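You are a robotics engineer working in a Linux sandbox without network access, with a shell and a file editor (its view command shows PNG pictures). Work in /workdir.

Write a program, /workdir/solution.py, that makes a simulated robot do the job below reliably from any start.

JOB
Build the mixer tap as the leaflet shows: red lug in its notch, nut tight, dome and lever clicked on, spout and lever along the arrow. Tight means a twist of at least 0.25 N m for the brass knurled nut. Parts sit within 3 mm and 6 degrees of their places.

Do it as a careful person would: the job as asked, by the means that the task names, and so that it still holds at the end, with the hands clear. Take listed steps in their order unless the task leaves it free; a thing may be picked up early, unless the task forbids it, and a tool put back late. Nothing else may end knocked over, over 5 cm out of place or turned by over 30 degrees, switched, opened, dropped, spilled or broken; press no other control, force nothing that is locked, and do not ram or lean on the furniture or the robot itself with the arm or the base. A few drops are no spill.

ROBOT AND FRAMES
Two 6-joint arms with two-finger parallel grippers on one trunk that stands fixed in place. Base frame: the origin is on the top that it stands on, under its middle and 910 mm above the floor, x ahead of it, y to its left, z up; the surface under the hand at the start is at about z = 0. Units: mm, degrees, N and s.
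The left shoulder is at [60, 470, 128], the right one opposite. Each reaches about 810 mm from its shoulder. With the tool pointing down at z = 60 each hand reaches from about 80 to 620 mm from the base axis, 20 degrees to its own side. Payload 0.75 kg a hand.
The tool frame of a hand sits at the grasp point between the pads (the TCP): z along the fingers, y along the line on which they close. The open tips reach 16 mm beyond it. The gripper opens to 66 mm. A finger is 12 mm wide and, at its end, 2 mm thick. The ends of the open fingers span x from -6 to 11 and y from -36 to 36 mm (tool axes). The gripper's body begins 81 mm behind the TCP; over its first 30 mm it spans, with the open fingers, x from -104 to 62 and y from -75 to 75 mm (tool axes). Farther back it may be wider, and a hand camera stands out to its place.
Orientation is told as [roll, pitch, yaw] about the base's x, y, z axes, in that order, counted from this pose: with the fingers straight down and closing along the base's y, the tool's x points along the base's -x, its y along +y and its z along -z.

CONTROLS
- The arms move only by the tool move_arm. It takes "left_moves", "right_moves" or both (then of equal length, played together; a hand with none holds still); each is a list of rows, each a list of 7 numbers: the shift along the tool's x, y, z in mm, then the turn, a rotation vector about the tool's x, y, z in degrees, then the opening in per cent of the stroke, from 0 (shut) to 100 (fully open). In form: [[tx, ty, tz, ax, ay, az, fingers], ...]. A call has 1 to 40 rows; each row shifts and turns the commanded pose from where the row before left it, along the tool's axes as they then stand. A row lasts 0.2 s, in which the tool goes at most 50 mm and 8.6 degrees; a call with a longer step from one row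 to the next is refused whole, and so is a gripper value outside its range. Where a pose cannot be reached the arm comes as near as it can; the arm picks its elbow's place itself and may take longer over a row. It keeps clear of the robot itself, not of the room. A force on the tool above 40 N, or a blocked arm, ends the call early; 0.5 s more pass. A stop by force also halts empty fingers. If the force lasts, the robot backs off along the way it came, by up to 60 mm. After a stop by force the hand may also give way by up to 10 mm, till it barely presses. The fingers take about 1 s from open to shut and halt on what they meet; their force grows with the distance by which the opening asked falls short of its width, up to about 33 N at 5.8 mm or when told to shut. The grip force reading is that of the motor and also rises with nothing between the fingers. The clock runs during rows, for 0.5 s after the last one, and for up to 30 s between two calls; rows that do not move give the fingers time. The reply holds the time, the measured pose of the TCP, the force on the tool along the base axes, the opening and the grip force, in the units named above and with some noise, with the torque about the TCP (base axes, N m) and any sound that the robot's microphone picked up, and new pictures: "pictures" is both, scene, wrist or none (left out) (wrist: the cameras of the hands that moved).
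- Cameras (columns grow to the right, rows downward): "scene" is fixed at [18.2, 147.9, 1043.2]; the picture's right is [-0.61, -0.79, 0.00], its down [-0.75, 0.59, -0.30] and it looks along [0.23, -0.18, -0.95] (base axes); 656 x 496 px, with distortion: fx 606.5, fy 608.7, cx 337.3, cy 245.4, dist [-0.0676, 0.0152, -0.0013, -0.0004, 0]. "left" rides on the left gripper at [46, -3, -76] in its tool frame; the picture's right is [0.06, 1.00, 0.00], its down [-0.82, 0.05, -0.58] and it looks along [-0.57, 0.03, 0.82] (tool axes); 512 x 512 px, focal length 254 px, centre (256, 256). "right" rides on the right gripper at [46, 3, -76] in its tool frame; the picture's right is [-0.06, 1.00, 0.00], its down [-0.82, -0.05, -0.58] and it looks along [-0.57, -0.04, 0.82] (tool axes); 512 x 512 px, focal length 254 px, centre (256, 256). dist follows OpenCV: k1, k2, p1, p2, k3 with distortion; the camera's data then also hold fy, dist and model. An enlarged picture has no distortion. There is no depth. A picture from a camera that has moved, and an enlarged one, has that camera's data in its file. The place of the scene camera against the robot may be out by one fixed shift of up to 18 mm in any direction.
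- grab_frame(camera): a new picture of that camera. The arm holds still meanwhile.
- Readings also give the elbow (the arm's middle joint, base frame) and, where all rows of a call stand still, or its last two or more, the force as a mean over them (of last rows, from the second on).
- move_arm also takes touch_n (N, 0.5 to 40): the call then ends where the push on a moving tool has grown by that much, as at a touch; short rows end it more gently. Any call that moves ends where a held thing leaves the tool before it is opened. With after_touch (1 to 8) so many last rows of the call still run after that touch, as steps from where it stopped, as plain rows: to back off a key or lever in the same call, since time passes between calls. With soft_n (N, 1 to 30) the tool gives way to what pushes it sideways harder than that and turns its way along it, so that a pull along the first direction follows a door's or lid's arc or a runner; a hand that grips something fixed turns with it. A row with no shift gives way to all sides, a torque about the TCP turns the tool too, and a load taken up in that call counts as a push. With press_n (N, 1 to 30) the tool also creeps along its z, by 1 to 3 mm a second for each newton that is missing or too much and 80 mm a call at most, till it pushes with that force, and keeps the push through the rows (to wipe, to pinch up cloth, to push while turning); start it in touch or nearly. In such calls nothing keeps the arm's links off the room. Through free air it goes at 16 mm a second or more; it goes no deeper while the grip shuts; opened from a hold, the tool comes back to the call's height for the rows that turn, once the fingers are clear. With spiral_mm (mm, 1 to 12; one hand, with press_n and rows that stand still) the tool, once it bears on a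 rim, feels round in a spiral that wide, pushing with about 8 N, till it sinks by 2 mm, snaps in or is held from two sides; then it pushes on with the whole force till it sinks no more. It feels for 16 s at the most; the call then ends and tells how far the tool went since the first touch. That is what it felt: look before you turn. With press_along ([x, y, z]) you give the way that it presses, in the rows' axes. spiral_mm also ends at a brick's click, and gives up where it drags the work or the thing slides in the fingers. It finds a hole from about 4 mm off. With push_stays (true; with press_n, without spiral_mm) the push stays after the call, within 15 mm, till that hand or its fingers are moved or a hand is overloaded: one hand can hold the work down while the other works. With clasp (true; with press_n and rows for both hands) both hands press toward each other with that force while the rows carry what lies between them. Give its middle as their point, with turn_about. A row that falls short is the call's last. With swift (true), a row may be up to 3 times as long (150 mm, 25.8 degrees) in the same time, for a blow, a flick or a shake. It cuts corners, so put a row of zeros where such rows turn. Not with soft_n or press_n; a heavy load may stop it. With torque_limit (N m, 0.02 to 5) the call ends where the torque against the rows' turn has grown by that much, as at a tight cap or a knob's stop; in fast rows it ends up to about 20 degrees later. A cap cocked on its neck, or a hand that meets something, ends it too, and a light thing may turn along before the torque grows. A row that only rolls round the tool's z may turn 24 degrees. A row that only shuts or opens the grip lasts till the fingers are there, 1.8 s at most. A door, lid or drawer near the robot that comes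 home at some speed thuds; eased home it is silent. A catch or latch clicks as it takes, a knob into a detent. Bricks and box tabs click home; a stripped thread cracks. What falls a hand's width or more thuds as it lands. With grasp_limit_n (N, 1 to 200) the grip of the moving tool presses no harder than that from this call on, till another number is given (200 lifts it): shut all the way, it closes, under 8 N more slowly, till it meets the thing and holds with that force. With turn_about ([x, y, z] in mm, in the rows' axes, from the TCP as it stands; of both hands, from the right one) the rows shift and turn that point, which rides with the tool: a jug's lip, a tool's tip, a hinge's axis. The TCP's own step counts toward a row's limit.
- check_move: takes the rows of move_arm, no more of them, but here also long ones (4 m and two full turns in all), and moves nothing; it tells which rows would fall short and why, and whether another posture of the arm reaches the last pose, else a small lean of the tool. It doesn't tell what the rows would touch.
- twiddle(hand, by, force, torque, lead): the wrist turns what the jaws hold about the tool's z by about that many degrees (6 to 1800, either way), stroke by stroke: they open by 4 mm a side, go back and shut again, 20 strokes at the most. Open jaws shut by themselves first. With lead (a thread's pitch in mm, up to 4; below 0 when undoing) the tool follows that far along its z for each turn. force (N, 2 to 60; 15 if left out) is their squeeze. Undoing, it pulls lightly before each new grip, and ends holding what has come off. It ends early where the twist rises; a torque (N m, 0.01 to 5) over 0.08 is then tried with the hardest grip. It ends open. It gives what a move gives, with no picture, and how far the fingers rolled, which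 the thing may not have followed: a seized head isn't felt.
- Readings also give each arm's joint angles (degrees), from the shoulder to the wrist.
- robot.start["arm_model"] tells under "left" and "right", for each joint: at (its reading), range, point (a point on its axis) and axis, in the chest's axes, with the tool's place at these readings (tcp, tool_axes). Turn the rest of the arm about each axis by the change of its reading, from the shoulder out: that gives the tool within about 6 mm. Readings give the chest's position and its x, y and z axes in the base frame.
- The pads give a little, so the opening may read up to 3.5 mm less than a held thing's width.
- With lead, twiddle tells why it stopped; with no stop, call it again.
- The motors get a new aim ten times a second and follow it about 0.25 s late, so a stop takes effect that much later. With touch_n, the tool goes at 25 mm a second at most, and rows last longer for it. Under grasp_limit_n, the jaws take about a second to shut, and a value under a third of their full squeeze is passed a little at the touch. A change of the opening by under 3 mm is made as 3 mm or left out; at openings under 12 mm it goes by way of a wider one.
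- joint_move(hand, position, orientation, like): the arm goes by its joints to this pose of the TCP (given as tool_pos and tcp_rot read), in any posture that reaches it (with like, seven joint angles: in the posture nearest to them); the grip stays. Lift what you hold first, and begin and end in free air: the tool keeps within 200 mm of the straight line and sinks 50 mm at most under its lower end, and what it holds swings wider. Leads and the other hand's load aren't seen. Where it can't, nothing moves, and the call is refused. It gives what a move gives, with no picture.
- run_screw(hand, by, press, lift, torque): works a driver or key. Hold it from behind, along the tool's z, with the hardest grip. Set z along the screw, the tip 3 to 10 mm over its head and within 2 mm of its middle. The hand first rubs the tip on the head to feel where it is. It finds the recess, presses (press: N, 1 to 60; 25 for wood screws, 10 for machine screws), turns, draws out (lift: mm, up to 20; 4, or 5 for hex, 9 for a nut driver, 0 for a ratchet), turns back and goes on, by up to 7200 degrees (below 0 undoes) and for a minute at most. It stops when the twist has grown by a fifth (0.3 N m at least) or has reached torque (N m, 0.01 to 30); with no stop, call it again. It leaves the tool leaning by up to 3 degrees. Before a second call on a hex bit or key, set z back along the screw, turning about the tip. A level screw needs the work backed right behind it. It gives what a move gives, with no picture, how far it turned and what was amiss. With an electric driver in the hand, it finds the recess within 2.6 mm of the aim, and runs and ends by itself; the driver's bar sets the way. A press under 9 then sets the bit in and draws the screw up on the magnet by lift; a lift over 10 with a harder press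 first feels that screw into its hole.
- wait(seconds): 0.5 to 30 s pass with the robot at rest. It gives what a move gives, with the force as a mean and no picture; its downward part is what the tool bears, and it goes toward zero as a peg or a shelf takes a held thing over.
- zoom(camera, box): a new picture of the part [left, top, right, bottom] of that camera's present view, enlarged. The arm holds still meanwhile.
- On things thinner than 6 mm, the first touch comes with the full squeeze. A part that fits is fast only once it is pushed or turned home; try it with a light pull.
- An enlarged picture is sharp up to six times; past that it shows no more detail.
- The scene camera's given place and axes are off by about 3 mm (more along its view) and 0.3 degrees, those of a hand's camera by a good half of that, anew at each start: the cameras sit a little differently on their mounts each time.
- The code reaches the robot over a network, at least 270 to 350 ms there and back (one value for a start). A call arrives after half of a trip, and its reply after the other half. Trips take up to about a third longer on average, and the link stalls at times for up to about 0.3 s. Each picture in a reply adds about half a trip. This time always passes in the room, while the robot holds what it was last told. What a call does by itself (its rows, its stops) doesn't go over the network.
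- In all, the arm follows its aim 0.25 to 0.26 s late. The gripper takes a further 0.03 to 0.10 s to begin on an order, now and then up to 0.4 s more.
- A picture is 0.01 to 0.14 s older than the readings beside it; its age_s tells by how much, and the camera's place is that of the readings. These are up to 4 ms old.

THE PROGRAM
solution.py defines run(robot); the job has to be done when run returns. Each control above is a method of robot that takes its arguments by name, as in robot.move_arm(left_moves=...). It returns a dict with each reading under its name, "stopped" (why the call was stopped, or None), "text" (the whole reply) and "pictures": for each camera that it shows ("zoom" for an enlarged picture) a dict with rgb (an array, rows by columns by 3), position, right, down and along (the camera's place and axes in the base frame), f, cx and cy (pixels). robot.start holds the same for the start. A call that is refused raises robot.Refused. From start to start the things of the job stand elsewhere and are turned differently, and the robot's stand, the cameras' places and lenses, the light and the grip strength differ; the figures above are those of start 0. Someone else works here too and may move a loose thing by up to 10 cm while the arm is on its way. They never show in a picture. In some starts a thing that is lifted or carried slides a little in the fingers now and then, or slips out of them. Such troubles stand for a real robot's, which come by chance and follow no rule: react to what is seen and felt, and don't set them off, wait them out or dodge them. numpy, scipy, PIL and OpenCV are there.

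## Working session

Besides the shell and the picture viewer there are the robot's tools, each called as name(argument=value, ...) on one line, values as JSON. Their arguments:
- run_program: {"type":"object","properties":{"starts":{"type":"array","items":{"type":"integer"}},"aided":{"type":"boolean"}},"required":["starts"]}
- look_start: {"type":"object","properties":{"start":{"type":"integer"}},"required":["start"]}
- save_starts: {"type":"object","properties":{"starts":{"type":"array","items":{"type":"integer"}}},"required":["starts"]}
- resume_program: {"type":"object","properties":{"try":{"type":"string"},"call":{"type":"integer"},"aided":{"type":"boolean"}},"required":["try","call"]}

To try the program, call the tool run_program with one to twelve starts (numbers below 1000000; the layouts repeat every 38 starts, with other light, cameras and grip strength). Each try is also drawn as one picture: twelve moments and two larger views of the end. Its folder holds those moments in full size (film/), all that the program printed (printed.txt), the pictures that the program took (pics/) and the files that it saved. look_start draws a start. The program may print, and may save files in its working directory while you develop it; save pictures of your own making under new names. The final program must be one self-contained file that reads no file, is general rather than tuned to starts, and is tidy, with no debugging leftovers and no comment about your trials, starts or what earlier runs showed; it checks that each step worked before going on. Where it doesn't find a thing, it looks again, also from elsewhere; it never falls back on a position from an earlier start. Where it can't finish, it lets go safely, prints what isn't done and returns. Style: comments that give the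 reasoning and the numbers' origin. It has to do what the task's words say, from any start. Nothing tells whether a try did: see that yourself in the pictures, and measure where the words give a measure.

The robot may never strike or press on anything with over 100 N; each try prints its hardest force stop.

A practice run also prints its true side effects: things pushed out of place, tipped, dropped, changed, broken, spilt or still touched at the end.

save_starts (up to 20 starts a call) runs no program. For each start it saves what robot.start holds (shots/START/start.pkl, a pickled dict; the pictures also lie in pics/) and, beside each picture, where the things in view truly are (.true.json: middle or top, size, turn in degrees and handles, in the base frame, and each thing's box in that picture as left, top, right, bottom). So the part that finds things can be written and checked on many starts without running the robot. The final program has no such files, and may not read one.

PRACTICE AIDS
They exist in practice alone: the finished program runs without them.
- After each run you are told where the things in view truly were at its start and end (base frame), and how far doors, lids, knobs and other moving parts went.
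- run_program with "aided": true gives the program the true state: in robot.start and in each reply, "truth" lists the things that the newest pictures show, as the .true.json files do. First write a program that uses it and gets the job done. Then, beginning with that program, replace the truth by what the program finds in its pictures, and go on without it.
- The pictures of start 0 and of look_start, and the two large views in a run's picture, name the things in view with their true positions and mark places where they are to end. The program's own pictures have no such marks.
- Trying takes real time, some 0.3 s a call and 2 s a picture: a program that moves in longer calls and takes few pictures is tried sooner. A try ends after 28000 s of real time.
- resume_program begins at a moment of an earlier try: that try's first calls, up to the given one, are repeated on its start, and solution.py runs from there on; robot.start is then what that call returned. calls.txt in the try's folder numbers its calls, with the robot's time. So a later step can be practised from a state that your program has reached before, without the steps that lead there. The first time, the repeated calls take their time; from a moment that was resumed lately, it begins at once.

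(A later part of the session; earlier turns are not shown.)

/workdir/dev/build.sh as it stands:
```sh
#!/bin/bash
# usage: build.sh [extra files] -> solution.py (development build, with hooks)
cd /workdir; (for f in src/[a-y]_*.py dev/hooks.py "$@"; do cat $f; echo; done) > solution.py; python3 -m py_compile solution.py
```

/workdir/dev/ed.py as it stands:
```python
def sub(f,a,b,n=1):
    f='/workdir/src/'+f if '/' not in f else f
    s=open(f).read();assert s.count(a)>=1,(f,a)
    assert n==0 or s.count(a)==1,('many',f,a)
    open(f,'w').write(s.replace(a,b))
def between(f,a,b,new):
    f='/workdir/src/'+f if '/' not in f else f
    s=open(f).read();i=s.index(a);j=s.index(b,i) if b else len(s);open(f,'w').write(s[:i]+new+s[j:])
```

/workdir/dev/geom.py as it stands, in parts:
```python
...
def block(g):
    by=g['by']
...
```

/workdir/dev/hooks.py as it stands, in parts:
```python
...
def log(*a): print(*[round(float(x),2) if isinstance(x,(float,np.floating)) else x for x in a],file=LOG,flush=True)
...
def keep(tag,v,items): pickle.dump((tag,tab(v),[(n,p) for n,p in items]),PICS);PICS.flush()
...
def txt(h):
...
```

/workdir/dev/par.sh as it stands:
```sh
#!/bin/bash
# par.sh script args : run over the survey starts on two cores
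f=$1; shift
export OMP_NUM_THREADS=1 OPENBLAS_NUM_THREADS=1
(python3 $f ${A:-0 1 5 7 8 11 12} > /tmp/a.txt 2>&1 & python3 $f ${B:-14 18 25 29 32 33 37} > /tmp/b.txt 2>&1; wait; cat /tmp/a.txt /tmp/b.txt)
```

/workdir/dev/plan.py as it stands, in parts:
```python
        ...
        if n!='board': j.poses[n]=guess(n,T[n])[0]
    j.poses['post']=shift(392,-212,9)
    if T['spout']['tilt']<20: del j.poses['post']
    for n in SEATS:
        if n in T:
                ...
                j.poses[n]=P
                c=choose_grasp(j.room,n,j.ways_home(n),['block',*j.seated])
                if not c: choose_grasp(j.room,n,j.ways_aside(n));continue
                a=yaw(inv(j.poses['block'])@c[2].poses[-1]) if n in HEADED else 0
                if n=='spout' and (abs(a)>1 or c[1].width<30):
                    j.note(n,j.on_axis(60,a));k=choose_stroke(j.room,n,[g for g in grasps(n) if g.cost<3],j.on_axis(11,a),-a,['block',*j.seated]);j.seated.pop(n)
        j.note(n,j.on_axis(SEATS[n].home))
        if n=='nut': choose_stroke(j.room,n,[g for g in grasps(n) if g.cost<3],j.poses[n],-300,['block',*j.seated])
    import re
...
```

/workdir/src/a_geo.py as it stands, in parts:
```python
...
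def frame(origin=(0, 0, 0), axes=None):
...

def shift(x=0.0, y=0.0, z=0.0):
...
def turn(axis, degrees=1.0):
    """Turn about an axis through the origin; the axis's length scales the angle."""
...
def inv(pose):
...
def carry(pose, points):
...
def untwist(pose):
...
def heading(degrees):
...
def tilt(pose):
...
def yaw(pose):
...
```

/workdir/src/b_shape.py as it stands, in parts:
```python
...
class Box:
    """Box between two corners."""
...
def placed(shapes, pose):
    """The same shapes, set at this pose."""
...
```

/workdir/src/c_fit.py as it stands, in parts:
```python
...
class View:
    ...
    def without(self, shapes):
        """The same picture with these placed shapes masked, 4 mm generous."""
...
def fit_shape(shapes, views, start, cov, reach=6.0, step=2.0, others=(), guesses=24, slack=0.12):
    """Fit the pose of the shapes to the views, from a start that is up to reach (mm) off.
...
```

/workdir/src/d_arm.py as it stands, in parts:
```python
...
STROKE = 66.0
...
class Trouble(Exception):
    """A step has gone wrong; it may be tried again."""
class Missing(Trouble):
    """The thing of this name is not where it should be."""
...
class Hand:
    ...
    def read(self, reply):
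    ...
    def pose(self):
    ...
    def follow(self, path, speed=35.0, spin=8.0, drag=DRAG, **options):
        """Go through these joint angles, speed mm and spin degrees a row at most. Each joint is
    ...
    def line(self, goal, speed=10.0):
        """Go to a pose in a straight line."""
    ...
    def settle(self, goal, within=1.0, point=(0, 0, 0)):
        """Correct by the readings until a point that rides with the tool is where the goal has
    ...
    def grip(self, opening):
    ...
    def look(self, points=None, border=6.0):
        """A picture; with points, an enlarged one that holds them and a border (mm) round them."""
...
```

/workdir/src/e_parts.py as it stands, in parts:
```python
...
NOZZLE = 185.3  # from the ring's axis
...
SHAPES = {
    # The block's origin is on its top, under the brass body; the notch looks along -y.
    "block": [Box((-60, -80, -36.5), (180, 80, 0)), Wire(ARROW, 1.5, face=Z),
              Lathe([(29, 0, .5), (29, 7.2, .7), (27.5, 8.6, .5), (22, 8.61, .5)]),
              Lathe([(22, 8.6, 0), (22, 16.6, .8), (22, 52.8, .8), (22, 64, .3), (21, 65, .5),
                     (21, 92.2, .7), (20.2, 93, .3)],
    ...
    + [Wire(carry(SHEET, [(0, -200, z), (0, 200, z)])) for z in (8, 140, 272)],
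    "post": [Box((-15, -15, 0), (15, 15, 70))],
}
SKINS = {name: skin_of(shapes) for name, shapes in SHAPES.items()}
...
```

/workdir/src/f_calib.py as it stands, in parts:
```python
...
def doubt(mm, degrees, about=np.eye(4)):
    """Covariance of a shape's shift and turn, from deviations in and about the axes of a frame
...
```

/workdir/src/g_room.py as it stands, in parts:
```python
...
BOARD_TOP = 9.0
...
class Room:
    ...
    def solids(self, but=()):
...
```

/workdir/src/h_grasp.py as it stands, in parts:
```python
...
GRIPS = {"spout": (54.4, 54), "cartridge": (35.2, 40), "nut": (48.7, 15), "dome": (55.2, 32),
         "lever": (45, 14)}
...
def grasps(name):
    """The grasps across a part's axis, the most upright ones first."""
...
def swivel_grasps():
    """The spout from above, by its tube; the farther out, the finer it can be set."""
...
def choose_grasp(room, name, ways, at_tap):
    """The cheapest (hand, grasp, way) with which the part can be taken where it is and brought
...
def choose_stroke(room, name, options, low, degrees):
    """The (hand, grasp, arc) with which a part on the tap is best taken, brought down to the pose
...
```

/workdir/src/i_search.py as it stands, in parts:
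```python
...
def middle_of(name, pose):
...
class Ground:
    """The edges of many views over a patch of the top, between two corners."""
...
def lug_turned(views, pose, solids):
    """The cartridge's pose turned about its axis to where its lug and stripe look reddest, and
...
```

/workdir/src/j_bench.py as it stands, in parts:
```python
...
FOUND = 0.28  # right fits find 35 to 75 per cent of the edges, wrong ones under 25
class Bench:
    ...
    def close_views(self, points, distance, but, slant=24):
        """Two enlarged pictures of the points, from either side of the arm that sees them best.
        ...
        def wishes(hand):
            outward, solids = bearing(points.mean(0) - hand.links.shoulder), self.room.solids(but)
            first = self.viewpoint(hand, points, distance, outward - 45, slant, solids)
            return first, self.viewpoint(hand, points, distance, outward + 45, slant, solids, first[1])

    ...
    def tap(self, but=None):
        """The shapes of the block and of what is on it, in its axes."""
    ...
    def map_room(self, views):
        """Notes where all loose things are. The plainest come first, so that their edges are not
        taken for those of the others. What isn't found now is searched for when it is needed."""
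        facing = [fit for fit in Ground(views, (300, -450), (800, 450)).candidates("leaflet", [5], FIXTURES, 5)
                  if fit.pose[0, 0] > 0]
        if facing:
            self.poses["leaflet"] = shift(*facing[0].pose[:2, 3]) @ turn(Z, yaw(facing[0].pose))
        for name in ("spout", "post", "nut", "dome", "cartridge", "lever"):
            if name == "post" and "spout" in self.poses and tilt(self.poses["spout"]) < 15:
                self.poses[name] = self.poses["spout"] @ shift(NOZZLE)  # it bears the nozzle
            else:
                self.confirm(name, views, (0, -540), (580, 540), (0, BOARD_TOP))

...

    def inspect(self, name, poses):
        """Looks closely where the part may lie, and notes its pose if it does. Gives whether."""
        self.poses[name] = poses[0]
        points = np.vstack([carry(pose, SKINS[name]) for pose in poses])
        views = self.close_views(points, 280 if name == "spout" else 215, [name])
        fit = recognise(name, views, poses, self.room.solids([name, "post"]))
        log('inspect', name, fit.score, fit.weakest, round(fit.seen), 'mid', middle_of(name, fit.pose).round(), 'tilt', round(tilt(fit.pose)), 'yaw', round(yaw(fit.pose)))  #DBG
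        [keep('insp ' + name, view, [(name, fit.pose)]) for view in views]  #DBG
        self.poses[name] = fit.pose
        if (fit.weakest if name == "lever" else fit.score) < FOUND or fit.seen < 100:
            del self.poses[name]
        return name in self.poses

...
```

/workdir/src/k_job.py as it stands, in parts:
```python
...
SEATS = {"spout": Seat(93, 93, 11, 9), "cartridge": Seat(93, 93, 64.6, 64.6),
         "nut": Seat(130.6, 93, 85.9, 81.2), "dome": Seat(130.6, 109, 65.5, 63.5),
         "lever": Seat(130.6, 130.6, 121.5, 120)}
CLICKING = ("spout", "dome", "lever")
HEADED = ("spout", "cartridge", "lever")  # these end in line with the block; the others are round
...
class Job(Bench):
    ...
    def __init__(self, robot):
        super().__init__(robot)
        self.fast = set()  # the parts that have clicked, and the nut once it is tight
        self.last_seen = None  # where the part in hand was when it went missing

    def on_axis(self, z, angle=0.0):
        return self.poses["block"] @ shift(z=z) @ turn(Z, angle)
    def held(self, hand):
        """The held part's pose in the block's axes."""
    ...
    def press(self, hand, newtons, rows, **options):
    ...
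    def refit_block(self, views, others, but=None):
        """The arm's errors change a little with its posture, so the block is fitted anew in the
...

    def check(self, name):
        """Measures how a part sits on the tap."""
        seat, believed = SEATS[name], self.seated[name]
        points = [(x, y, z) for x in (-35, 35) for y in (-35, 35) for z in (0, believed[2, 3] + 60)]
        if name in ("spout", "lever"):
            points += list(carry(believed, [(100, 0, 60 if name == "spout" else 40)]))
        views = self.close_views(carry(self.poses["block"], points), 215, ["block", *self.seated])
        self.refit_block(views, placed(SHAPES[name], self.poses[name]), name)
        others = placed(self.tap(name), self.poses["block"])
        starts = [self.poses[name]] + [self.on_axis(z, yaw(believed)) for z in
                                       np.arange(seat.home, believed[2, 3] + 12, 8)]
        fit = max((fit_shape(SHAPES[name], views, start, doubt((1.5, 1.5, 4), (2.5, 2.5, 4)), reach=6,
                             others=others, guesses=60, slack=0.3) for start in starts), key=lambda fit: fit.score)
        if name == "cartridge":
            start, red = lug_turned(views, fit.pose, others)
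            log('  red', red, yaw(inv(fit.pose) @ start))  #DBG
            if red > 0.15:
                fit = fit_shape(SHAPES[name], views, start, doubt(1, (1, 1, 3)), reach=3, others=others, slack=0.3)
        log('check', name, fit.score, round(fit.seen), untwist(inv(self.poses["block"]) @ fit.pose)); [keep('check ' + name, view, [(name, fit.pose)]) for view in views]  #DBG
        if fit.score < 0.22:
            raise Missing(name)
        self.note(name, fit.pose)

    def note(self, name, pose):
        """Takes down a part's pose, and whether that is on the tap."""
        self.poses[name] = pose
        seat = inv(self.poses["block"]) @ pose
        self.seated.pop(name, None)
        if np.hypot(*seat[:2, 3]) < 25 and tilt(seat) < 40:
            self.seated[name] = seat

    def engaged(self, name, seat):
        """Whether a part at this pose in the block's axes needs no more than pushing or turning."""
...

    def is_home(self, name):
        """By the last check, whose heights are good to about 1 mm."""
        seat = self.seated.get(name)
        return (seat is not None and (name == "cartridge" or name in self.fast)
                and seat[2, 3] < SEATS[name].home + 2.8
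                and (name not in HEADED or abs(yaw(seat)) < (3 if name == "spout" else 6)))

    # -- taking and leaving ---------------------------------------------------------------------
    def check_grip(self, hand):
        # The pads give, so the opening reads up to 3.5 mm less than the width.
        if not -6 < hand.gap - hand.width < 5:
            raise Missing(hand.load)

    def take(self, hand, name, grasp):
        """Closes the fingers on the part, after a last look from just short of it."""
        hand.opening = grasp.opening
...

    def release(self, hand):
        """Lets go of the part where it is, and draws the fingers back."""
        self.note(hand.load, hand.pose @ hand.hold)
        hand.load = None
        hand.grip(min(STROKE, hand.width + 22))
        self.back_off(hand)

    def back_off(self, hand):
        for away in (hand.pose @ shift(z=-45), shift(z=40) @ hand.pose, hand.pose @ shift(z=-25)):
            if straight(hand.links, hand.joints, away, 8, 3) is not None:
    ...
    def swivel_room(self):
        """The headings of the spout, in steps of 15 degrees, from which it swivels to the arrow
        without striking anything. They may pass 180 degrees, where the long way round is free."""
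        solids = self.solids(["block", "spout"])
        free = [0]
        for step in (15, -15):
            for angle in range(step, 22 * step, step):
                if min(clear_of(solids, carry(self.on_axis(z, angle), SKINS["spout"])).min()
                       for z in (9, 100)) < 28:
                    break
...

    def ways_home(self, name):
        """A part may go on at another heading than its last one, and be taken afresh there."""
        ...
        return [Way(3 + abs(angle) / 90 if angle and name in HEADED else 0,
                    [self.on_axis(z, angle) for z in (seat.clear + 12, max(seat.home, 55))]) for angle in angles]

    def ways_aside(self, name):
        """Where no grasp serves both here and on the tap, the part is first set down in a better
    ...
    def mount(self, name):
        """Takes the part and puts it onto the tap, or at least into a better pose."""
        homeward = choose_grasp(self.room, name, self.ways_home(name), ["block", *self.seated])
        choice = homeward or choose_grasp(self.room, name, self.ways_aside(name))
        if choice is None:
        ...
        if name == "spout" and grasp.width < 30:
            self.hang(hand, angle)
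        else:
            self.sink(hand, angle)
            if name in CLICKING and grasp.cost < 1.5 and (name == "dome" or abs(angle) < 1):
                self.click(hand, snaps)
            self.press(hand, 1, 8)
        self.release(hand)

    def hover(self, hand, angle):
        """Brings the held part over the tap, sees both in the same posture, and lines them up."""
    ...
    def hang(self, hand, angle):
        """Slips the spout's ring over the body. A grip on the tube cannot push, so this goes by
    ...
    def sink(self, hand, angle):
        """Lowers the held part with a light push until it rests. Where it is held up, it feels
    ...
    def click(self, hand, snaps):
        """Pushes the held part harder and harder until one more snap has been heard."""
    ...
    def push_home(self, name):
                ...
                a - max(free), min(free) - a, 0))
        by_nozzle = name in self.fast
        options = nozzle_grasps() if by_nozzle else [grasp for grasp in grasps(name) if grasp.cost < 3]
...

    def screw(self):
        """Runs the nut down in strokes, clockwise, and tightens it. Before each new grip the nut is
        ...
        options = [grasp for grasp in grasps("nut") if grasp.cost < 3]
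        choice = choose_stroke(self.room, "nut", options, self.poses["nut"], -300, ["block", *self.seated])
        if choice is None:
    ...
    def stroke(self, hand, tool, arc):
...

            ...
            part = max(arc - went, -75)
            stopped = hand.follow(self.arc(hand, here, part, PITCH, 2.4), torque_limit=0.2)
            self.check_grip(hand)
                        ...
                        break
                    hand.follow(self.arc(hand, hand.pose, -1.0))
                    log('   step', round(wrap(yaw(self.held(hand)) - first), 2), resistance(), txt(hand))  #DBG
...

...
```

```bash
cd /workdir && sed -i "s#f='/workdir/src/'+f if '/' not in f else f#f='/workdir/src/'+f.replace('.py','')+'.py' if '/' not in f else f#" dev/ed.py && python3 - <<'E'
exec(open('/workdir/dev/ed.py').read())
sub('e_parts','Box((-15, -15, 0), (15, 15, 70))','Box((-20, -20, 0), (20, 20, 68))')
between('j_bench','        for name in ("spout", "post", "nut"','    def inspect(','''        low, high = (0, -540), (580, 540)
        for name in ("spout", "nut", "dome", "cartridge", "lever"):
            self.confirm(name, views, low, high, (0, BOARD_TOP))
        if "spout" in self.poses and tilt(self.poses["spout"]) < 15:
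            self.poses["post"] = self.poses["spout"] @ shift(NOZZLE)  # it bears the nozzle
        else:
            # Corners in the leaflet's print look like a post that is mostly hidden behind it.
            posts = [fit for fit in self.candidates("post", views, low, high, [BOARD_TOP], 8)
                     if fit.merit > 0.2 and fit.seen > 800]
            log('post', [(round(f.merit, 2), f.pose[:3, 3].round()) for f in posts[:3]])  #DBG
            if posts:
                self.poses["post"] = posts[0].pose

    def candidates(self, name, views, low, high, floors, count=3):
        """Likely fits between two corners, with the parts that are known already masked."""
        known = [shape for other in GRIPS if other != name and other in self.poses
                 for shape in placed(SHAPES[other], self.poses[other])]
        ground = Ground([view.without(known) for view in views], low, high)
        return ground.candidates(name, floors, self.room.solids([name, "post"]), count)

    def confirm(self, name, views, low, high, floors):
        """Looks closely at the likeliest places between two corners until the part is recognised.
        Gives whether it was."""
        fits = self.candidates(name, views, low, high, floors)
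        for _ in range(4):
            if not fits:
                break
            place = middle_of(name, fits[0].pose)
            near = [np.linalg.norm(middle_of(name, fit.pose) - place) < 45 for fit in fits]
            if self.inspect(name, [fit.pose for fit in itertools.compress(fits, near)][:3]):
                return True
            fits = [fit for fit, done in zip(fits, near) if not done]
        return False

''')

K='k_job'
between(K,'    def check(self, name):','    def note(','''    def check(self, name):
        """Measures how a part sits on the tap."""
        believed = self.seated[name]
        long = name in ("spout", "lever")  # these are seen with their surroundings, in case they have swung
        points = [radius * heading(a) + z * Z for a in range(0, 360, 45)
                  for radius, z in ((45, 0), (85 if long else 45, believed[2, 3] + 55))]
        views = self.close_views(carry(self.poses["block"], points), 215, ["block", *self.seated], 30)
        self.refit_block(views, placed(SHAPES[name], self.poses[name]), name)
        others = placed(self.tap(name), self.poses["block"])

        def best(starts):
            return max((fit_shape(SHAPES[name], views, start, doubt((1.5, 1.5, 4), (2.5, 2.5, 4)), reach=6,
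                                  others=others, guesses=60, slack=0.3) for start in starts), key=lambda fit: fit.merit)

        heights = np.arange(SEATS[name].home, believed[2, 3] + 12, 8)
        fit = best([self.poses[name]] + [self.on_axis(z, yaw(believed)) for z in heights])
        if long and fit.weakest < 0.35:
            fit = best(fit.pose @ turn(Z, angle) for angle in range(0, 360, 6))
            fit = best([fit.pose] + [self.on_axis(z, yaw(inv(self.poses["block"]) @ fit.pose)) for z in heights])
        if name == "cartridge":
            start, red = lug_turned(views, fit.pose, others)
            log('  red', red, yaw(inv(fit.pose) @ start))  #DBG
            if red > 0.15:
                fit = fit_shape(SHAPES[name], views, start, doubt(1, (1, 1, 3)), reach=3, others=others, slack=0.3)
        log('check', name, fit.score, fit.parts, untwist(inv(self.poses["block"]) @ fit.pose)); [keep('check ' + name, view, [(name, fit.pose)]) for view in views]  #DBG
        if fit.score < 0.22:
            raise Missing(name)
        self.note(name, fit.pose)
        if name not in self.seated or self.seated[name][2, 3] > SEATS[name].home + 6:
            self.fast.discard(name)

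''')
between(K,'    def is_home(self, name):','    # -- taking and leaving','''    def is_home(self, name):
        """Heights in pictures are good to 1 or 2 mm only, so the click and the twist decide. The
        cartridge stands 7 mm higher while its lug is on the rim."""
        seat = self.seated.get(name)
        if seat is None or name in HEADED and abs(yaw(seat)) > (self.spout_play if name == "spout" else 6):
            return False
        return seat[2, 3] < SEATS[name].home + 3.5 if name == "cartridge" else name in self.fast

''')
sub(K,'''        self.last_seen = None  # where the part in hand was when it went missing
''','''        self.last_seen = None  # where the part in hand was when it went missing
        self.spout_play = 1.5  # degrees off the arrow that are let pass; it grows with each try
''')
sub(K,'''        self.note(hand.load, hand.pose @ hand.hold)
        hand.load = None
        hand.grip(min(STROKE, hand.width + 22))
        self.back_off(hand)
''','''        self.note(hand.load, hand.pose @ hand.hold)
        hand.load = None
        hand.grip(STROKE if sink else min(STROKE, hand.width + 22))
        if sink:
            hand.line(shift(z=-sink) @ hand.pose, 5)
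        self.back_off(hand)
''')
sub(K,'''    def release(self, hand):
        """Lets go of the part where it is, and draws the fingers back."""''','''    def release(self, hand, sink=0.0):
        """Lets go of the part where it is, and draws the fingers back. They first sink by so many
        mm, where the part would otherwise stay lying on one of them."""''')
sub(K,'self.solids(','self.room.solids(',0)
sub(K,'''for z in (seat.clear + 12, max(seat.home, 55))]) for angle in angles]''','''for z in (seat.clear + 12, max(seat.home, 28))]) for angle in angles]''')
sub(K,'''self.ways_home(name), ["block", *self.seated])''','''self.ways_home(name), True)''')
sub(K,'''choose_grasp(self.room, name, self.ways_aside(name))''','''choose_grasp(self.room, name, self.ways_aside(name), False)''')
sub(K,'''            self.hang(hand, angle)
        else:
            self.sink(hand, angle)
            if name in CLICKING and grasp.cost < 1.5 and (name == "dome" or abs(angle) < 1):
                self.click(hand, snaps)
            self.press(hand, 1, 8)
        self.release(hand)
''','''            self.hang(hand, angle)
            self.release(hand, sink=self.held(hand)[2, 3] - 28)
        else:
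            self.sink(hand, angle)
            if name in CLICKING and grasp.cost < 1.5 and (name == "dome" or abs(angle) < 1):
                self.click(hand, snaps)
            self.press(hand, 1, 8)
            self.release(hand)
''')
between(K,'        by_nozzle = name in self.fast','    def screw(','''        only_swivel = name in self.fast
        options = swivel_grasps() if only_swivel else [grasp for grasp in grasps(name) if grasp.cost < 3]
        z = SEATS[name].home if only_swivel else SEATS[name].rests
        choice = choose_stroke(self.room, name, options, self.on_axis(z, angle), degrees)
        if choice is None:
            raise Trouble(f"neither hand can reach the {name} on the tap")
        hand, grasp, arc = choice
        snaps = hand.snaps
        self.take(hand, name, grasp)
        angle = yaw(self.seated.pop(name))
        if not only_swivel:
            hand.settle(self.on_axis(self.held(hand)[2, 3], angle) @ inv(hand.hold), 2.0, hand.hold[:3, 3])
            self.sink(hand, angle)
            self.press(hand, 1, 6)
        if name == "spout":
            if abs(arc) > 10:
                tool = self.on_axis(self.held(hand)[2, 3], angle) @ inv(hand.hold)
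                hand.follow(self.arc(hand, tool, arc, step=3), spin=4, drag=0)
            if arc == degrees:
                self.align(hand)
        if arc == degrees and not only_swivel:
            self.click(hand, snaps)
            self.press(hand, 1, 8)
        elif hand.snaps > snaps:
            self.fast.add(name)
        self.release(hand)

    def align(self, hand):
        """Turns the held spout the last degrees, by a picture that shows it and the block."""
        self.spout_play = min(self.spout_play + 0.5, 4.0)
        for _ in range(3):
            spout = hand.pose @ hand.hold
            view = hand.look(np.vstack([carry(spout, SKINS["spout"]), carry(self.poses["block"], SKINS["block"])]))
            self.refit_block([view], placed(SHAPES["spout"], spout))
            fit = fit_shape(SHAPES["spout"], [view], spout, doubt(2, (1.5, 1.5, 3)), reach=6, guesses=60,
                            others=placed(self.tap(), self.poses["block"]))
            if fit.score > FOUND:
                hand.hold = inv(hand.pose) @ fit.pose
            angle = yaw(self.held(hand))
            log(' align', fit.score, fit.parts, untwist(self.held(hand)), txt(hand)); keep('align', view, [('spout', fit.pose), ('block', self.poses['block'])])  #DBG
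            if abs(angle) < 0.8:
                break
            hand.follow(self.arc(hand, hand.pose, -angle, step=2), spin=4)

''')
sub(K,'''self.poses["nut"], -300, ["block", *self.seated])''','''self.poses["nut"], -300)''')
sub(K,'''PITCH, 2.4), torque_limit=0.2)''','''PITCH, 2.4), drag=0, torque_limit=0.2)''')
sub(K,'''hand.follow(self.arc(hand, hand.pose, -1.0))''','''hand.follow(self.arc(hand, hand.pose, -1.0))''')
E
sed -n '/def stroke/,/return went$/p' src/k_job.py | head -5; grep -h -A12 "===== nut" runs/018_start13/log.txt | cut -c1-200 | head -60; grep -h -E "turned|step|stroke" runs/018_start13/log.txt | cut -c1-170 | head -60
```

```text
    def stroke(self, hand, tool, arc):
        """One stroke of the nut, slow enough that the stop on torque comes within 0.5 N m. Gives
        how far it went."""
        def resistance():
            return hand.torque @ self.poses["block"][:3, 2]
===== nut 324.6 275.2
choose nut 0.46 ('left', 48.7, 'lean', np.float64(0.0), 'way', 0)
 refit nut 0.65 492 1 [-0.96 -0.21 -0.27 -0.01  0.07  0.  ]
 shut nut t=338.6 gap=47.3 F=[ 0.8 -0.9 -0.3] T=[-0.05 -0.03  0.04]
 refit nut 0.65 390 1 [ 0.37 -0.1   1.1   0.42 -0.07  0.  ]
 refit nut 0.73 388 1 [-0.44  0.03  0.05  0.05  0.21 -0.  ]
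 block 0.41 907 1 top moved [ 0.26 -0.24 -1.42] [-0.06  0.09 -0.21]
 above [  0.35  -0.11  97.89   0.04  -0.27 -89.92] t=353.5 gap=47.3 F=[ 2.  -5.9  0.7] T=[0.04 0.06 0.03]
  press 5 {} [ -0.56  -0.04  85.57  -0.06  -0.83 -89.89] t=357.0 gap=47.5 F=[ 1.2 -3.4  5.3] T=[ 0.2  -0.01  0.03]
  press 1 {} [ -0.56  -0.04  85.57  -0.06  -0.83 -89.89] t=359.5 gap=47.5 F=[ 0.9 -2.5  2.4] T=[ 0.19 -0.03  0.  ]
 block 0.5 2273 1 top moved [-0.31  0.41  1.52] [ 0.03 -0.09  0.22]
check nut 0.61 879 [  0.    -0.2   84.74  -0.17  -0.   -89.89]
stroke nut -300 352.87 ('left', 'lean', np.float64(0.0), 'arc', -300)
stroke nut -300 352.87 ('left', 'lean', np.float64(0.0), 'arc', -300)
  turned -74.6 False 0.01 [ 0.59  0.16 90.9 ] t=395.3 gap=47.5 F=[-0.2  0.  -1.3] T=[0.07 0.04 0.01]
  turned -148.8 False 0.01 [ 0.32 -1.11 87.18] t=402.7 gap=47.5 F=[-2.3  3.8 -0.8] T=[0.01 0.01 0.01]
  turned -223.7 False 0.01 [-0.75 -1.53 84.57] t=410.2 gap=47.5 F=[-0.3  0.6  2. ] T=[0.12 0.01 0.01]
  turned -297.9 False 0.02 [-0.9  -0.34 83.49] t=418.1 gap=47.5 F=[ 0.7 -5.5 -0.4] T=[-0.16  0.32  0.02]
  turned -300.2 False 0.02 [-0.9  -0.37 83.49] t=419.3 gap=47.5 F=[ 2.6 -8.4  1.1] T=[0.   0.26 0.02]
 stroke -300 300 [-0.9  -0.37 83.49  0.09  0.2  59.8 ] t=419.3 gap=47.5 F=[ 2.6 -8.4  1.1] T=[0.   0.26 0.02]
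  turned -73.9 False 0.07 [-0.08 -0.14 83.78] t=450.0 gap=47.5 F=[ 0.5 -0.9 -0.7] T=[0.44 0.05 0.07]
  turned -84.7 True -0.04 [-0.14 -0.18 83.79] t=452.8 gap=47.5 F=[-0.3  0.1 -0.1] T=[-0.18 -0.13 -0.04]
   step -84.7 0.06 t=454.0 gap=47.5 F=[ 0.7 -1.7  3.1] T=[-0.08  0.17  0.06]
   step -85.6 0.05 t=455.3 gap=47.5 F=[-0.1 -1.9  3.9] T=[0.02 0.17 0.05]
   step -86.6 0.07 t=456.5 gap=47.5 F=[ 0.5 -2.8  4. ] T=[0.12 0.18 0.07]
   step -87.6 0.05 t=457.8 gap=47.5 F=[ 0.7 -1.1  3.9] T=[0.17 0.19 0.05]
   step -88.8 0.08 t=459.0 gap=47.5 F=[-1.1 -0.2  0.1] T=[ 0.13 -0.13  0.08]
   step -89.7 0.05 t=460.3 gap=47.5 F=[ 1.6 -2.9  2.6] T=[0.22 0.18 0.05]
  turned -164.1 False 0.04 [-0.27 -0.33 83.75] t=467.8 gap=47.5 F=[ 1.5 -3.   1.1] T=[-0.03  0.49  0.04]
  turned -238.6 False 0.06 [-0.67 -0.11 83.15] t=478.8 gap=47.5 F=[ 1.2 -0.5  2.7] T=[-0.26 -0.02  0.06]
  turned -299.5 False 0.02 [-0.4   0.37 82.77] t=487.9 gap=47.5 F=[ 1.1 -3.4 -3.1] T=[-0.06 -0.23  0.02]
 stroke -299 600 [-0.4   0.37 82.77 -0.37 -0.09 60.5 ] t=487.9 gap=47.5 F=[ 1.1 -3.4 -3.1] T=[-0.06 -0.23  0.02]
  turned -74.7 False 0.03 [-0.12  0.04 82.46] t=514.1 gap=47.5 F=[-1.8  2.6 -0.6] T=[-0.3  -0.2   0.03]
  turned -149.5 False 0.05 [-0.02 -0.39 82.35] t=521.5 gap=47.5 F=[-1.7  6.8  0.3] T=[-0.13  0.38  0.05]
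  turned -224.9 False 0.04 [-0.11 -0.72 81.94] t=529.0 gap=47.5 F=[-0.1 -1.   2.1] T=[0.18 0.09 0.04]
  turned -300.2 False 0.04 [-0.12 -0.57 81.45] t=536.5 gap=47.5 F=[ 0.7 -3.5  0.4] T=[-0.22  0.09  0.04]
 stroke -300 900 [-0.12 -0.57 81.45 -0.53  0.06 59.8 ] t=536.5 gap=47.5 F=[ 0.7 -3.5  0.4] T=[-0.22  0.09  0.04]
  turned -74.2 False 0.07 [-0.53  0.33 81.04] t=560.3 gap=47.5 F=[-1.2  2.3 -3.3] T=[-0.11  0.    0.07]
  turned -149.0 False 0.06 [-0.73  0.25 81.43] t=567.8 gap=47.5 F=[-1.3  0.9 -0.5] T=[ 0.23 -0.26  0.06]
  turned -223.9 False 0.05 [-0.67 -0.   81.22] t=576.0 gap=47.5 F=[ 0.5 -0.3 -1.2] T=[-0.12 -0.15  0.05]
  turned -298.8 False 0.06 [-0.82 -0.52 80.82] t=583.9 gap=47.5 F=[ 1.5 -3.9  1.7] T=[0.29 0.11 0.06]
 stroke -299 1199 [-0.82 -0.52 80.82 -0.23  0.05 61.2 ] t=583.9 gap=47.5 F=[ 1.5 -3.9  1.7] T=[0.29 0.11 0.06]
  turned -74.4 False 0.06 [-1.07  1.03 79.71] t=607.2 gap=47.5 F=[ -1.7   3.5 -11.1] T=[-0.19 -0.16  0.06]
  turned -108.9 True -0.03 [-1.4   1.3  79.63] t=611.4 gap=47.7 F=[-1.   1.6  0.8] T=[ 0.03 -0.2  -0.03]
   step -108.91 0.05 t=612.6 gap=47.7 F=[ 0.7 -3.3  5.8] T=[ 0.45 -0.09  0.05]
   step -108.91 0.19 t=613.9 gap=47.7 F=[-1.1  1.6 -0.9] T=[-0.34  0.02  0.19]
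   step -109.21 0.36 t=615.1 gap=47.7 F=[-1.5  2.1 -0.5] T=[-0.46  0.03  0.36]
   step -109.61 0.34 t=616.4 gap=47.7 F=[-0.2 -2.3  4.1] T=[0.14 0.11 0.34]
   step -110.41 0.4 t=617.6 gap=47.7 F=[-1.6  1.   0.1] T=[-0.16  0.01  0.4 ]
   step -111.31 0.51 t=618.9 gap=47.7 F=[-1.   1.   0.2] T=[-0.12 -0.07  0.51]
 stroke -109 1308 [  -1.39    1.38   79.63   -0.27    0.85 -111.31] t=618.9 gap=47.7 F=[-1.   1.   0.2] T=[-0.12 -0.07  0.51]
```

```bash
cd /workdir && python3 - <<'E'
exec(open('/workdir/dev/ed.py').read())
P='/workdir/dev/plan.py'
sub(P,"j.ways_home(n),['block',*j.seated])","j.ways_home(n),True)")
sub(P,"j.ways_aside(n));continue","j.ways_aside(n),False);continue")
sub(P,",-a,['block',*j.seated])",",-a)")
sub(P,",-300,['block',*j.seated])",",-300)")
sub(P,"j.poses['post']=shift(392,-212,9)","j.poses['post']=frame((*T['board']['centre'][:2],9))@turn(Z,T['board']['yaw'])@shift(202,103) if 'board' in T else shift(392,-212,9)")
sub(P,"    if T['spout']['tilt']<20: del j.poses['post']\n","    if T['spout']['tilt']<20: j.poses['post']=j.poses['spout']@shift(NOZZLE)\n")
sub(P,"        if n=='nut':","        if n=='spout': j.fast.add(n);choose_stroke(j.room,n,swivel_grasps(),j.poses[n],-4)\n        if n=='nut':")
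E
A="$(seq -s' ' 0 18)" B="$(seq -s' ' 19 37)" dev/par.sh dev/plan.py | sed 's/| s spout/|s/g; s/| s nut -300/|sn/; s/ arc//g' | cut -c1-260
```

```text
0 2s spout 7 r lean 73 way 3.8 |s 75 133.1 r lean 0 75 | spout 5 r lean 78 way 0 |s 0 60 r lean 0 0 |s -4 60 r lean 0 -4 | car 0.1 l lean 0 way 0 | nut 0.5 l lean 0 way 0 |sn 353.1 l lean 0 -300 | dome 0.1 l lean 8 way 0 | lever 0.9 l lean 0 way 0
1 2s spout 7.9 r lean 77 way 4.3 |s 120 175.1 r lean 0 120 | spout 4.2 r lean 73 way 0 |s 0 58 r lean 8 0 |s -4 42.9 r lean 12 -4 | car 0.5 r lean 0 way 0 | nut 1.2 l lean 8 way 0 |sn 353.2 r lean 0 -300 | dome 0.1 r lean 8 way 0 | lever 2 l lean 8 way 0
2 3s spout 4.9 r lean 78 way 0 |s 0 60 r lean 0 0 | spout 8 r lean 82 way 4 |s -90 148.2 r lean 0 -90 |s -4 61.9 l lean 0 -4 | car 3.2 l lean 35 way 0 | nut 4.4 l lean 32 way 0 |sn 353 r lean 0 -300 | dome 3.4 l lean 35 way 0 | lever 6.1 l lean 32 way 0
3 1s spout 0 r lean 0 way 0 |s -4 60 r lean 0 -4 | car 0.1 l lean 0 way 0 | nut 0.4 l lean 0 way 0 |sn 349.2 l lean 8 -300 | dome 0.4 l lean 10 way 0 | lever 0.9 l lean 0 way 0
4 2s spout 5.2 r lean 72 way 0 |s 0 59.7 r lean 0 0 | spout 7 r lean 68 way 3.7 |s -60 117.5 r lean 0 -60 |s -4 60 r lean 0 -4 | car 1.9 r lean 20 way 0 | nut 2.9 l lean 25 way 0 |sn 353.1 r lean 0 -300 | dome 2.3 l lean 25 way 0 | lever 3.4 l lean 32 way 0
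5 2s spout 4 r lean 73 way 0 |s 0 57.8 l lean 8 0 | spout 6.9 r lean 61 way 3.2 |s -15 72.7 l lean 8 -15 |s -4 61.4 r lean 0 -4 | car 14.7 l lean 55 way 4.2 | car 7.5 l lean 45 way 0 | nut 1.1 l lean 8 way 0 |sn 313 l lean 0 -300 | dome 0.6 l lean 16 way 0 | l
6 2s spout 6.9 r lean 70 way 3.7 |s 60 117.2 l lean 0 60 | spout 5.6 r lean 32 way 0 |s -4 57.8 l lean 12 -4 | car 0.1 l lean 0 way 0 | nut 0.4 l lean 0 way 0 |sn 352.6 l lean 0 -300 | dome 0.3 l lean 10 way 0 | lever 0.8 l lean 0 way 0
7 2s spout 3.4 r lean 70 way 0 |s 0 58.8 l lean 0 0 | spout 3.6 r lean 73 way 0 |s 0 58.8 l lean 0 0 |s -4 61.8 r lean 0 -4 | car 15.5 l lean 65 way 3.3 | car 8.4 l lean 55 way 0 | nut 0.4 l lean 0 way 0 |sn 352.9 l lean 0 -300 | dome 0 l lean 0 way 0 | lever 
8 2s spout 9.5 r lean 86 way 4.2 |s 105 160.5 l lean 0 105 | spout 4.9 r lean 73 way 0 |s 0 59.9 l lean 0 0 |s -4 51.1 l lean 12 -4 | car 0.1 l lean 0 way 0 | nut 0.4 l lean 0 way 0 |sn 353 l lean 0 -300 | dome 0.2 l lean 8 way 0 | lever 1.2 l lean 0 way 0
9 2s spout 5.9 r lean 72 way 0 |s 0 59.9 l lean 0 0 | spout 7.6 r lean 64 way 3.8 |s -75 134.1 l lean 0 -75 |s -4 60.1 r lean 0 -4 | car 1.3 l lean 10 way 0 | nut 0.4 l lean 0 way 0 |sn 352.8 l lean 0 -300 | dome 0 l lean 0 way 0 | lever 1.1 l lean 0 way 0
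10 3s spout 4.3 r lean 68 way 0 |s 0 57.6 r lean 0 0 | spout 4.6 r lean 77 way 0 |s 0 57.6 r lean 0 0 |s -4 58.4 r lean 12 -4 | car 1.1 r lean 16 way 0 | nut 4.5 l lean 35 way 0 |sn 353.2 r lean 0 -300 | dome 2.9 r lean 16 way 0 | lever 9.1 l lean 45 way 0
11 2s spout 5 r lean 32 way 0 | spout 5.4 r lean 59 way 0 |s 0 59.1 r lean 0 0 |s -4 58.1 r lean 12 -4 | nut 2.1 l lean 20 way 0 |sn 352.8 r lean 0 -300 | dome 1.5 l lean 25 way 0 | lever 2.8 l lean 20 way 0
12 2s spout 4 r lean 64 way 0 |s 0 58.6 l lean 0 0 | spout 9.1 r lean 77 way 3.3 |s -30 87.1 l lean 0 -30 |s -4 61.9 r lean 0 -4 | car 4.5 l lean 32 way 0 | car 19.5 l lean 78 way 3.2 | nut 0.4 l lean 0 way 0 |sn 352.7 l lean 0 -300 | dome 0 l lean 0 way 0 | l
13 1s spout 0.4 r lean 8 way 0 |s -4.7 l lean 12 -4 | car 0 l lean 0 way 0 | nut 0.4 l lean 0 way 0 |sn 352.8 l lean 0 -300 | dome 0 l lean 0 way 0 | lever 0.9 l lean 0 way 0
14 2s spout 8 r lean 86 way 0 |s 0 55.3 l lean 8 0 | spout 6.8 r lean 73 way 3.5 |s -45 102.8 l lean 8 -45 |s -4 60.4 l lean 0 -4 | car 0.4 l lean 8 way 0 | nut 1 l lean 8 way 0 |sn 316.6 l lean 0 -300 | dome 1.3 l lean 20 way 0 | lever 1.7 l lean 10 way 0
15 2s spout 4.1 r lean 82 way 0 |s 0 57.6 l lean 0 0 | spout 3.8 r lean 73 way 0 |s 0 57.6 l lean 0 0 |s -4 61.8 r lean 0 -4 | car 0 l lean 0 way 0 | nut 0.5 l lean 0 way 0 |sn 353 l lean 0 -300 | dome 0.1 l lean 8 way 0 | lever 1.8 l lean 0 way 0
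16 2s spout 7.6 r lean 82 way 0 |s 0 59.7 l lean 0 0 | spout 8.6 r lean 82 way 4 |s -90 149 l lean 0 -90 |s -4 54.7 l lean 15 -4 | car 1.2 r lean 16 way 0 | nut 0.4 l lean 0 way 0 |sn 353.1 l lean 0 -300 | dome 0 l lean 0 way 0 | lever 0.8 l lean 0 way 0
17 1s spout 4.2 r lean 82 way 0 |s 0 58.7 l lean 0 0 | spout 4 r lean 73 way 0 |s 0 58.7 l lean 0 0 |s -4 61.8 r lean 0 -4 | car 0.1 l lean 0 way 0 | nut 0.4 l lean 0 way 0 |sn 352.6 l lean 0 -300 | dome 0 l lean 0 way 0 | lever 0.8 l lean 0 way 0
18 2s spout 4.7 r lean 77 way 0 |s 0 58.6 r lean 0 0 | spout 7.2 r lean 73 way 3.5 |s -45 101.4 r lean 0 -45 |s -4 61.5 r lean 0 -4 | car 2.9 l lean 20 way 0 | nut 0.9 l lean 8 way 0 |sn 352.9 r lean 0 -300 | dome 0.5 l lean 16 way 0 | lever 1.4 l lean 8 way 0
19 2s spout 0.7 r lean 0 way 0 |s -4 61.9 l lean 0 -4 | car 1.1 l lean 16 way 0 | nut 1.8 l lean 20 way 0 |sn 353.2 r lean 0 -300 | dome 1.2 l lean 16 way 0 | lever 2.2 l lean 20 way 0
20 2s spout 7.9 r lean 78 way 3.7 |s 60 118.6 r lean 0 60 | spout 5.4 r lean 78 way 0 |s 0 60 r lean 0 0 |s -4 60 r lean 0 -4 | car 0.9 l lean 10 way 0 | nut 1.7 l lean 10 way 0 |sn 352.6 r lean 0 -300 | dome 0.5 l lean 16 way 0 | lever 2 l lean 10 way 0
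21 2s spout 9.2 r lean 72 way 3.3 |s 30 88.6 l lean 0 30 | spout 3.7 r lean 73 way 0 |s 0 58.6 l lean 0 0 |s -4 61.8 r lean 0 -4 | car 0.2 l lean 8 way 0 | nut 0.4 l lean 0 way 0 |sn 352.6 l lean 0 -300 | dome 0 l lean 0 way 0 | lever 2.7 l lean 0 way 0
22 2s spout 9 r lean 82 way 4 |s 90 142.8 r lean 0 90 | spout 4.9 r lean 78 way 0 |s 0 60 l lean 0 0 |s -4 60.5 l lean 0 -4 | car 11.3 l lean 45 way 3.3 | car 9.2 l lean 32 way 3.8 | nut 0.4 l lean 0 way 0 |sn 331.3 l lean 8 -300 | dome 0 l lean 0 way 0 | leve
23 2s spout 4.6 r lean 68 way 0 |s 0 53.2 l lean 16 0 | spout 6.9 r lean 70 way 3.3 |s -30 83.2 l lean 16 -30 |s -4 60.4 r lean 0 -4 | car 0.8 l lean 16 way 0 | nut 1.6 l lean 16 way 0 |sn 116.6 l lean 25 -135 | dome 0.9 l lean 16 way 0 | lever 2.2 l lean 16 w
24 2s spout 7.7 r lean 77 way 3.3 |s 30 88.4 l lean 0 30 | spout 3.9 r lean 73 way 0 |s 0 57.7 l lean 0 0 |s -4 61.4 r lean 0 -4 | car 0 l lean 0 way 0 | nut 0.5 l lean 0 way 0 |sn 353.1 l lean 0 -300 | dome 0.1 l lean 8 way 0 | lever 0.8 l lean 0 way 0
25 1s spout 0.8 r lean 10 way 0 |s -4 54.3 r lean 15 -4 | car 0.1 l lean 0 way 0 | nut 0.4 l lean 0 way 0 |sn 353.1 l lean 0 -300 | dome 0.5 r lean 16 way 0 | lever 0.8 l lean 0 way 0
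26 2s spout 7.5 r lean 73 way 3.8 |s 75 133.4 r lean 0 75 | spout 4.8 r lean 64 way 0 |s 0 60 r lean 0 0 |s -4 60.4 r lean 0 -4 | car 0.1 l lean 8 way 0 | nut 0.8 l lean 8 way 0 |sn 353 r lean 0 -300 | dome 0.3 l lean 8 way 0 | lever 1.5 l lean 8 way 0
27 3s spout 6.3 r lean 81 way 0 |s 0 59.7 r lean 0 0 | spout 8.1 r lean 73 way 3.7 |s -60 117.4 r lean 0 -60 |s -4 60.1 r lean 0 -4 | car 10.3 l lean 32 way 4.3 | car 6 l lean 32 way 0 | nut 2.9 l lean 25 way 0 |sn 353 r lean 0 -300 | dome 1.9 l lean 25 way 0 
28 2s spout 0.6 r lean 0 way 0 |s -4 61.9 l lean 0 -4 | car 9.2 l lean 45 way 3.7 | car 9.2 l lean 45 way 3.3 | nut 4 l lean 32 way 0 |sn 353.1 r lean 0 -300 | dome 3.1 l lean 35 way 0 | lever 3.9 l lean 32 way 0
29 3s spout 4.1 r lean 70 way 0 |s 0 58.4 r lean 8 0 | spout 7.3 r lean 68 way 4 |s -90 145.6 r lean 8 -90 |s -4 61.8 l lean 0 -4 | car 8.6 l lean 32 way 3.8 | car 8.7 l lean 55 way 0 | nut 3.1 l lean 25 way 0 |sn 352.6 r lean 0 -300 | dome 2.7 l lean 32 way 0
30 2s spout 7.7 r lean 82 way 4 |s 90 143.7 l lean 0 90 | spout 4.8 r lean 78 way 0 |s 0 58.4 r lean 8 0 |s -4 42.8 r lean 12 -4 | car 0.4 l lean 0 way 0 | nut 0.6 l lean 0 way 0 |sn 353.1 l lean 0 -300 | dome 0.6 l lean 10 way 0 | lever 1.1 l lean 0 way 0
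31 1s spout 3.3 r lean 25 way 0 |s -4 61.5 r lean 0 -4 | car 0 l lean 0 way 0 | nut 0.4 l lean 0 way 0 |sn 352.7 l lean 0 -300 | dome 0 l lean 0 way 0 | lever 0.9 l lean 0 way 0
32 2s spout 3.3 r lean 70 way 0 |s 0 58.6 l lean 0 0 | spout 3.7 r lean 73 way 0 |s 0 58.6 l lean 0 0 |s -4 61.7 r lean 0 -4 | car 17.5 l lean 78 way 3.3 | car 24.1 l lean 90 way 3.2 | nut 0.4 l lean 0 way 0 |sn 352.7 l lean 0 -300 | dome 0 l lean 0 way 0 | le
33 2s spout 5.4 r lean 68 way 0 |s 0 59.7 r lean 0 0 | spout 8.5 r lean 68 way 3.8 |s -75 131.8 r lean 0 -75 |s -4 54.8 r lean 12 -4 | car 0.1 r lean 0 way 0 | nut 2.4 l lean 20 way 0 |sn 353.2 r lean 0 -300 | dome 0.9 r lean 16 way 0 | lever 4.1 l lean 20 way
34 2s spout 7.3 r lean 73 way 4.2 |s 105 163 r lean 0 105 | spout 4 r lean 73 way 0 |s 0 60 l lean 0 0 |s -4 56.5 l lean 12 -4 | car 0.1 l lean 0 way 0 | nut 0.4 l lean 0 way 0 |sn 353.1 l lean 0 -300 | dome 0.1 l lean 0 way 0 | lever 0.8 l lean 0 way 0
35 2s spout 4.2 r lean 70 way 0 |s 0 58.3 r lean 8 0 | spout 7.3 r lean 68 way 4 |s -90 141.9 l lean 16 -90 |s -4 61.6 l lean 0 -4 | car 3.3 l lean 20 way 0 | nut 1.8 l lean 16 way 0 |sn 322.2 r lean 0 -300 | dome 1 l lean 16 way 0 | lever 2.2 l lean 20 way 0
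36 2s spout 7.2 r lean 73 way 3.7 |s 60 116.4 r lean 8 60 | spout 5.9 r lean 78 way 0 |s 0 59.5 l lean 0 0 |s -4 59.5 r lean 0 -4 | car 0.1 l lean 0 way 0 | nut 0.4 l lean 0 way 0 |sn 353.2 r lean 0 -300 | dome 0 l lean 0 way 0 | lever 0.3 l lean 0 way 0
37 1s spout 4.1 r lean 82 way 0 |s 0 59.3 l lean 0 0 | spout 6.7 r lean 78 way 0 |s 0 59.3 l lean 0 0 |s -4 62 r lean 0 -4 | car 0.3 l lean 0 way 0 | nut 0.4 l lean 0 way 0 |sn 353.1 l lean 0 -300 | dome 0.1 l lean 0 way 0 | lever 1.1 l lean 0 way 0
```

```bash
cd /workdir && dev/build.sh
```

```text
(no output)
```

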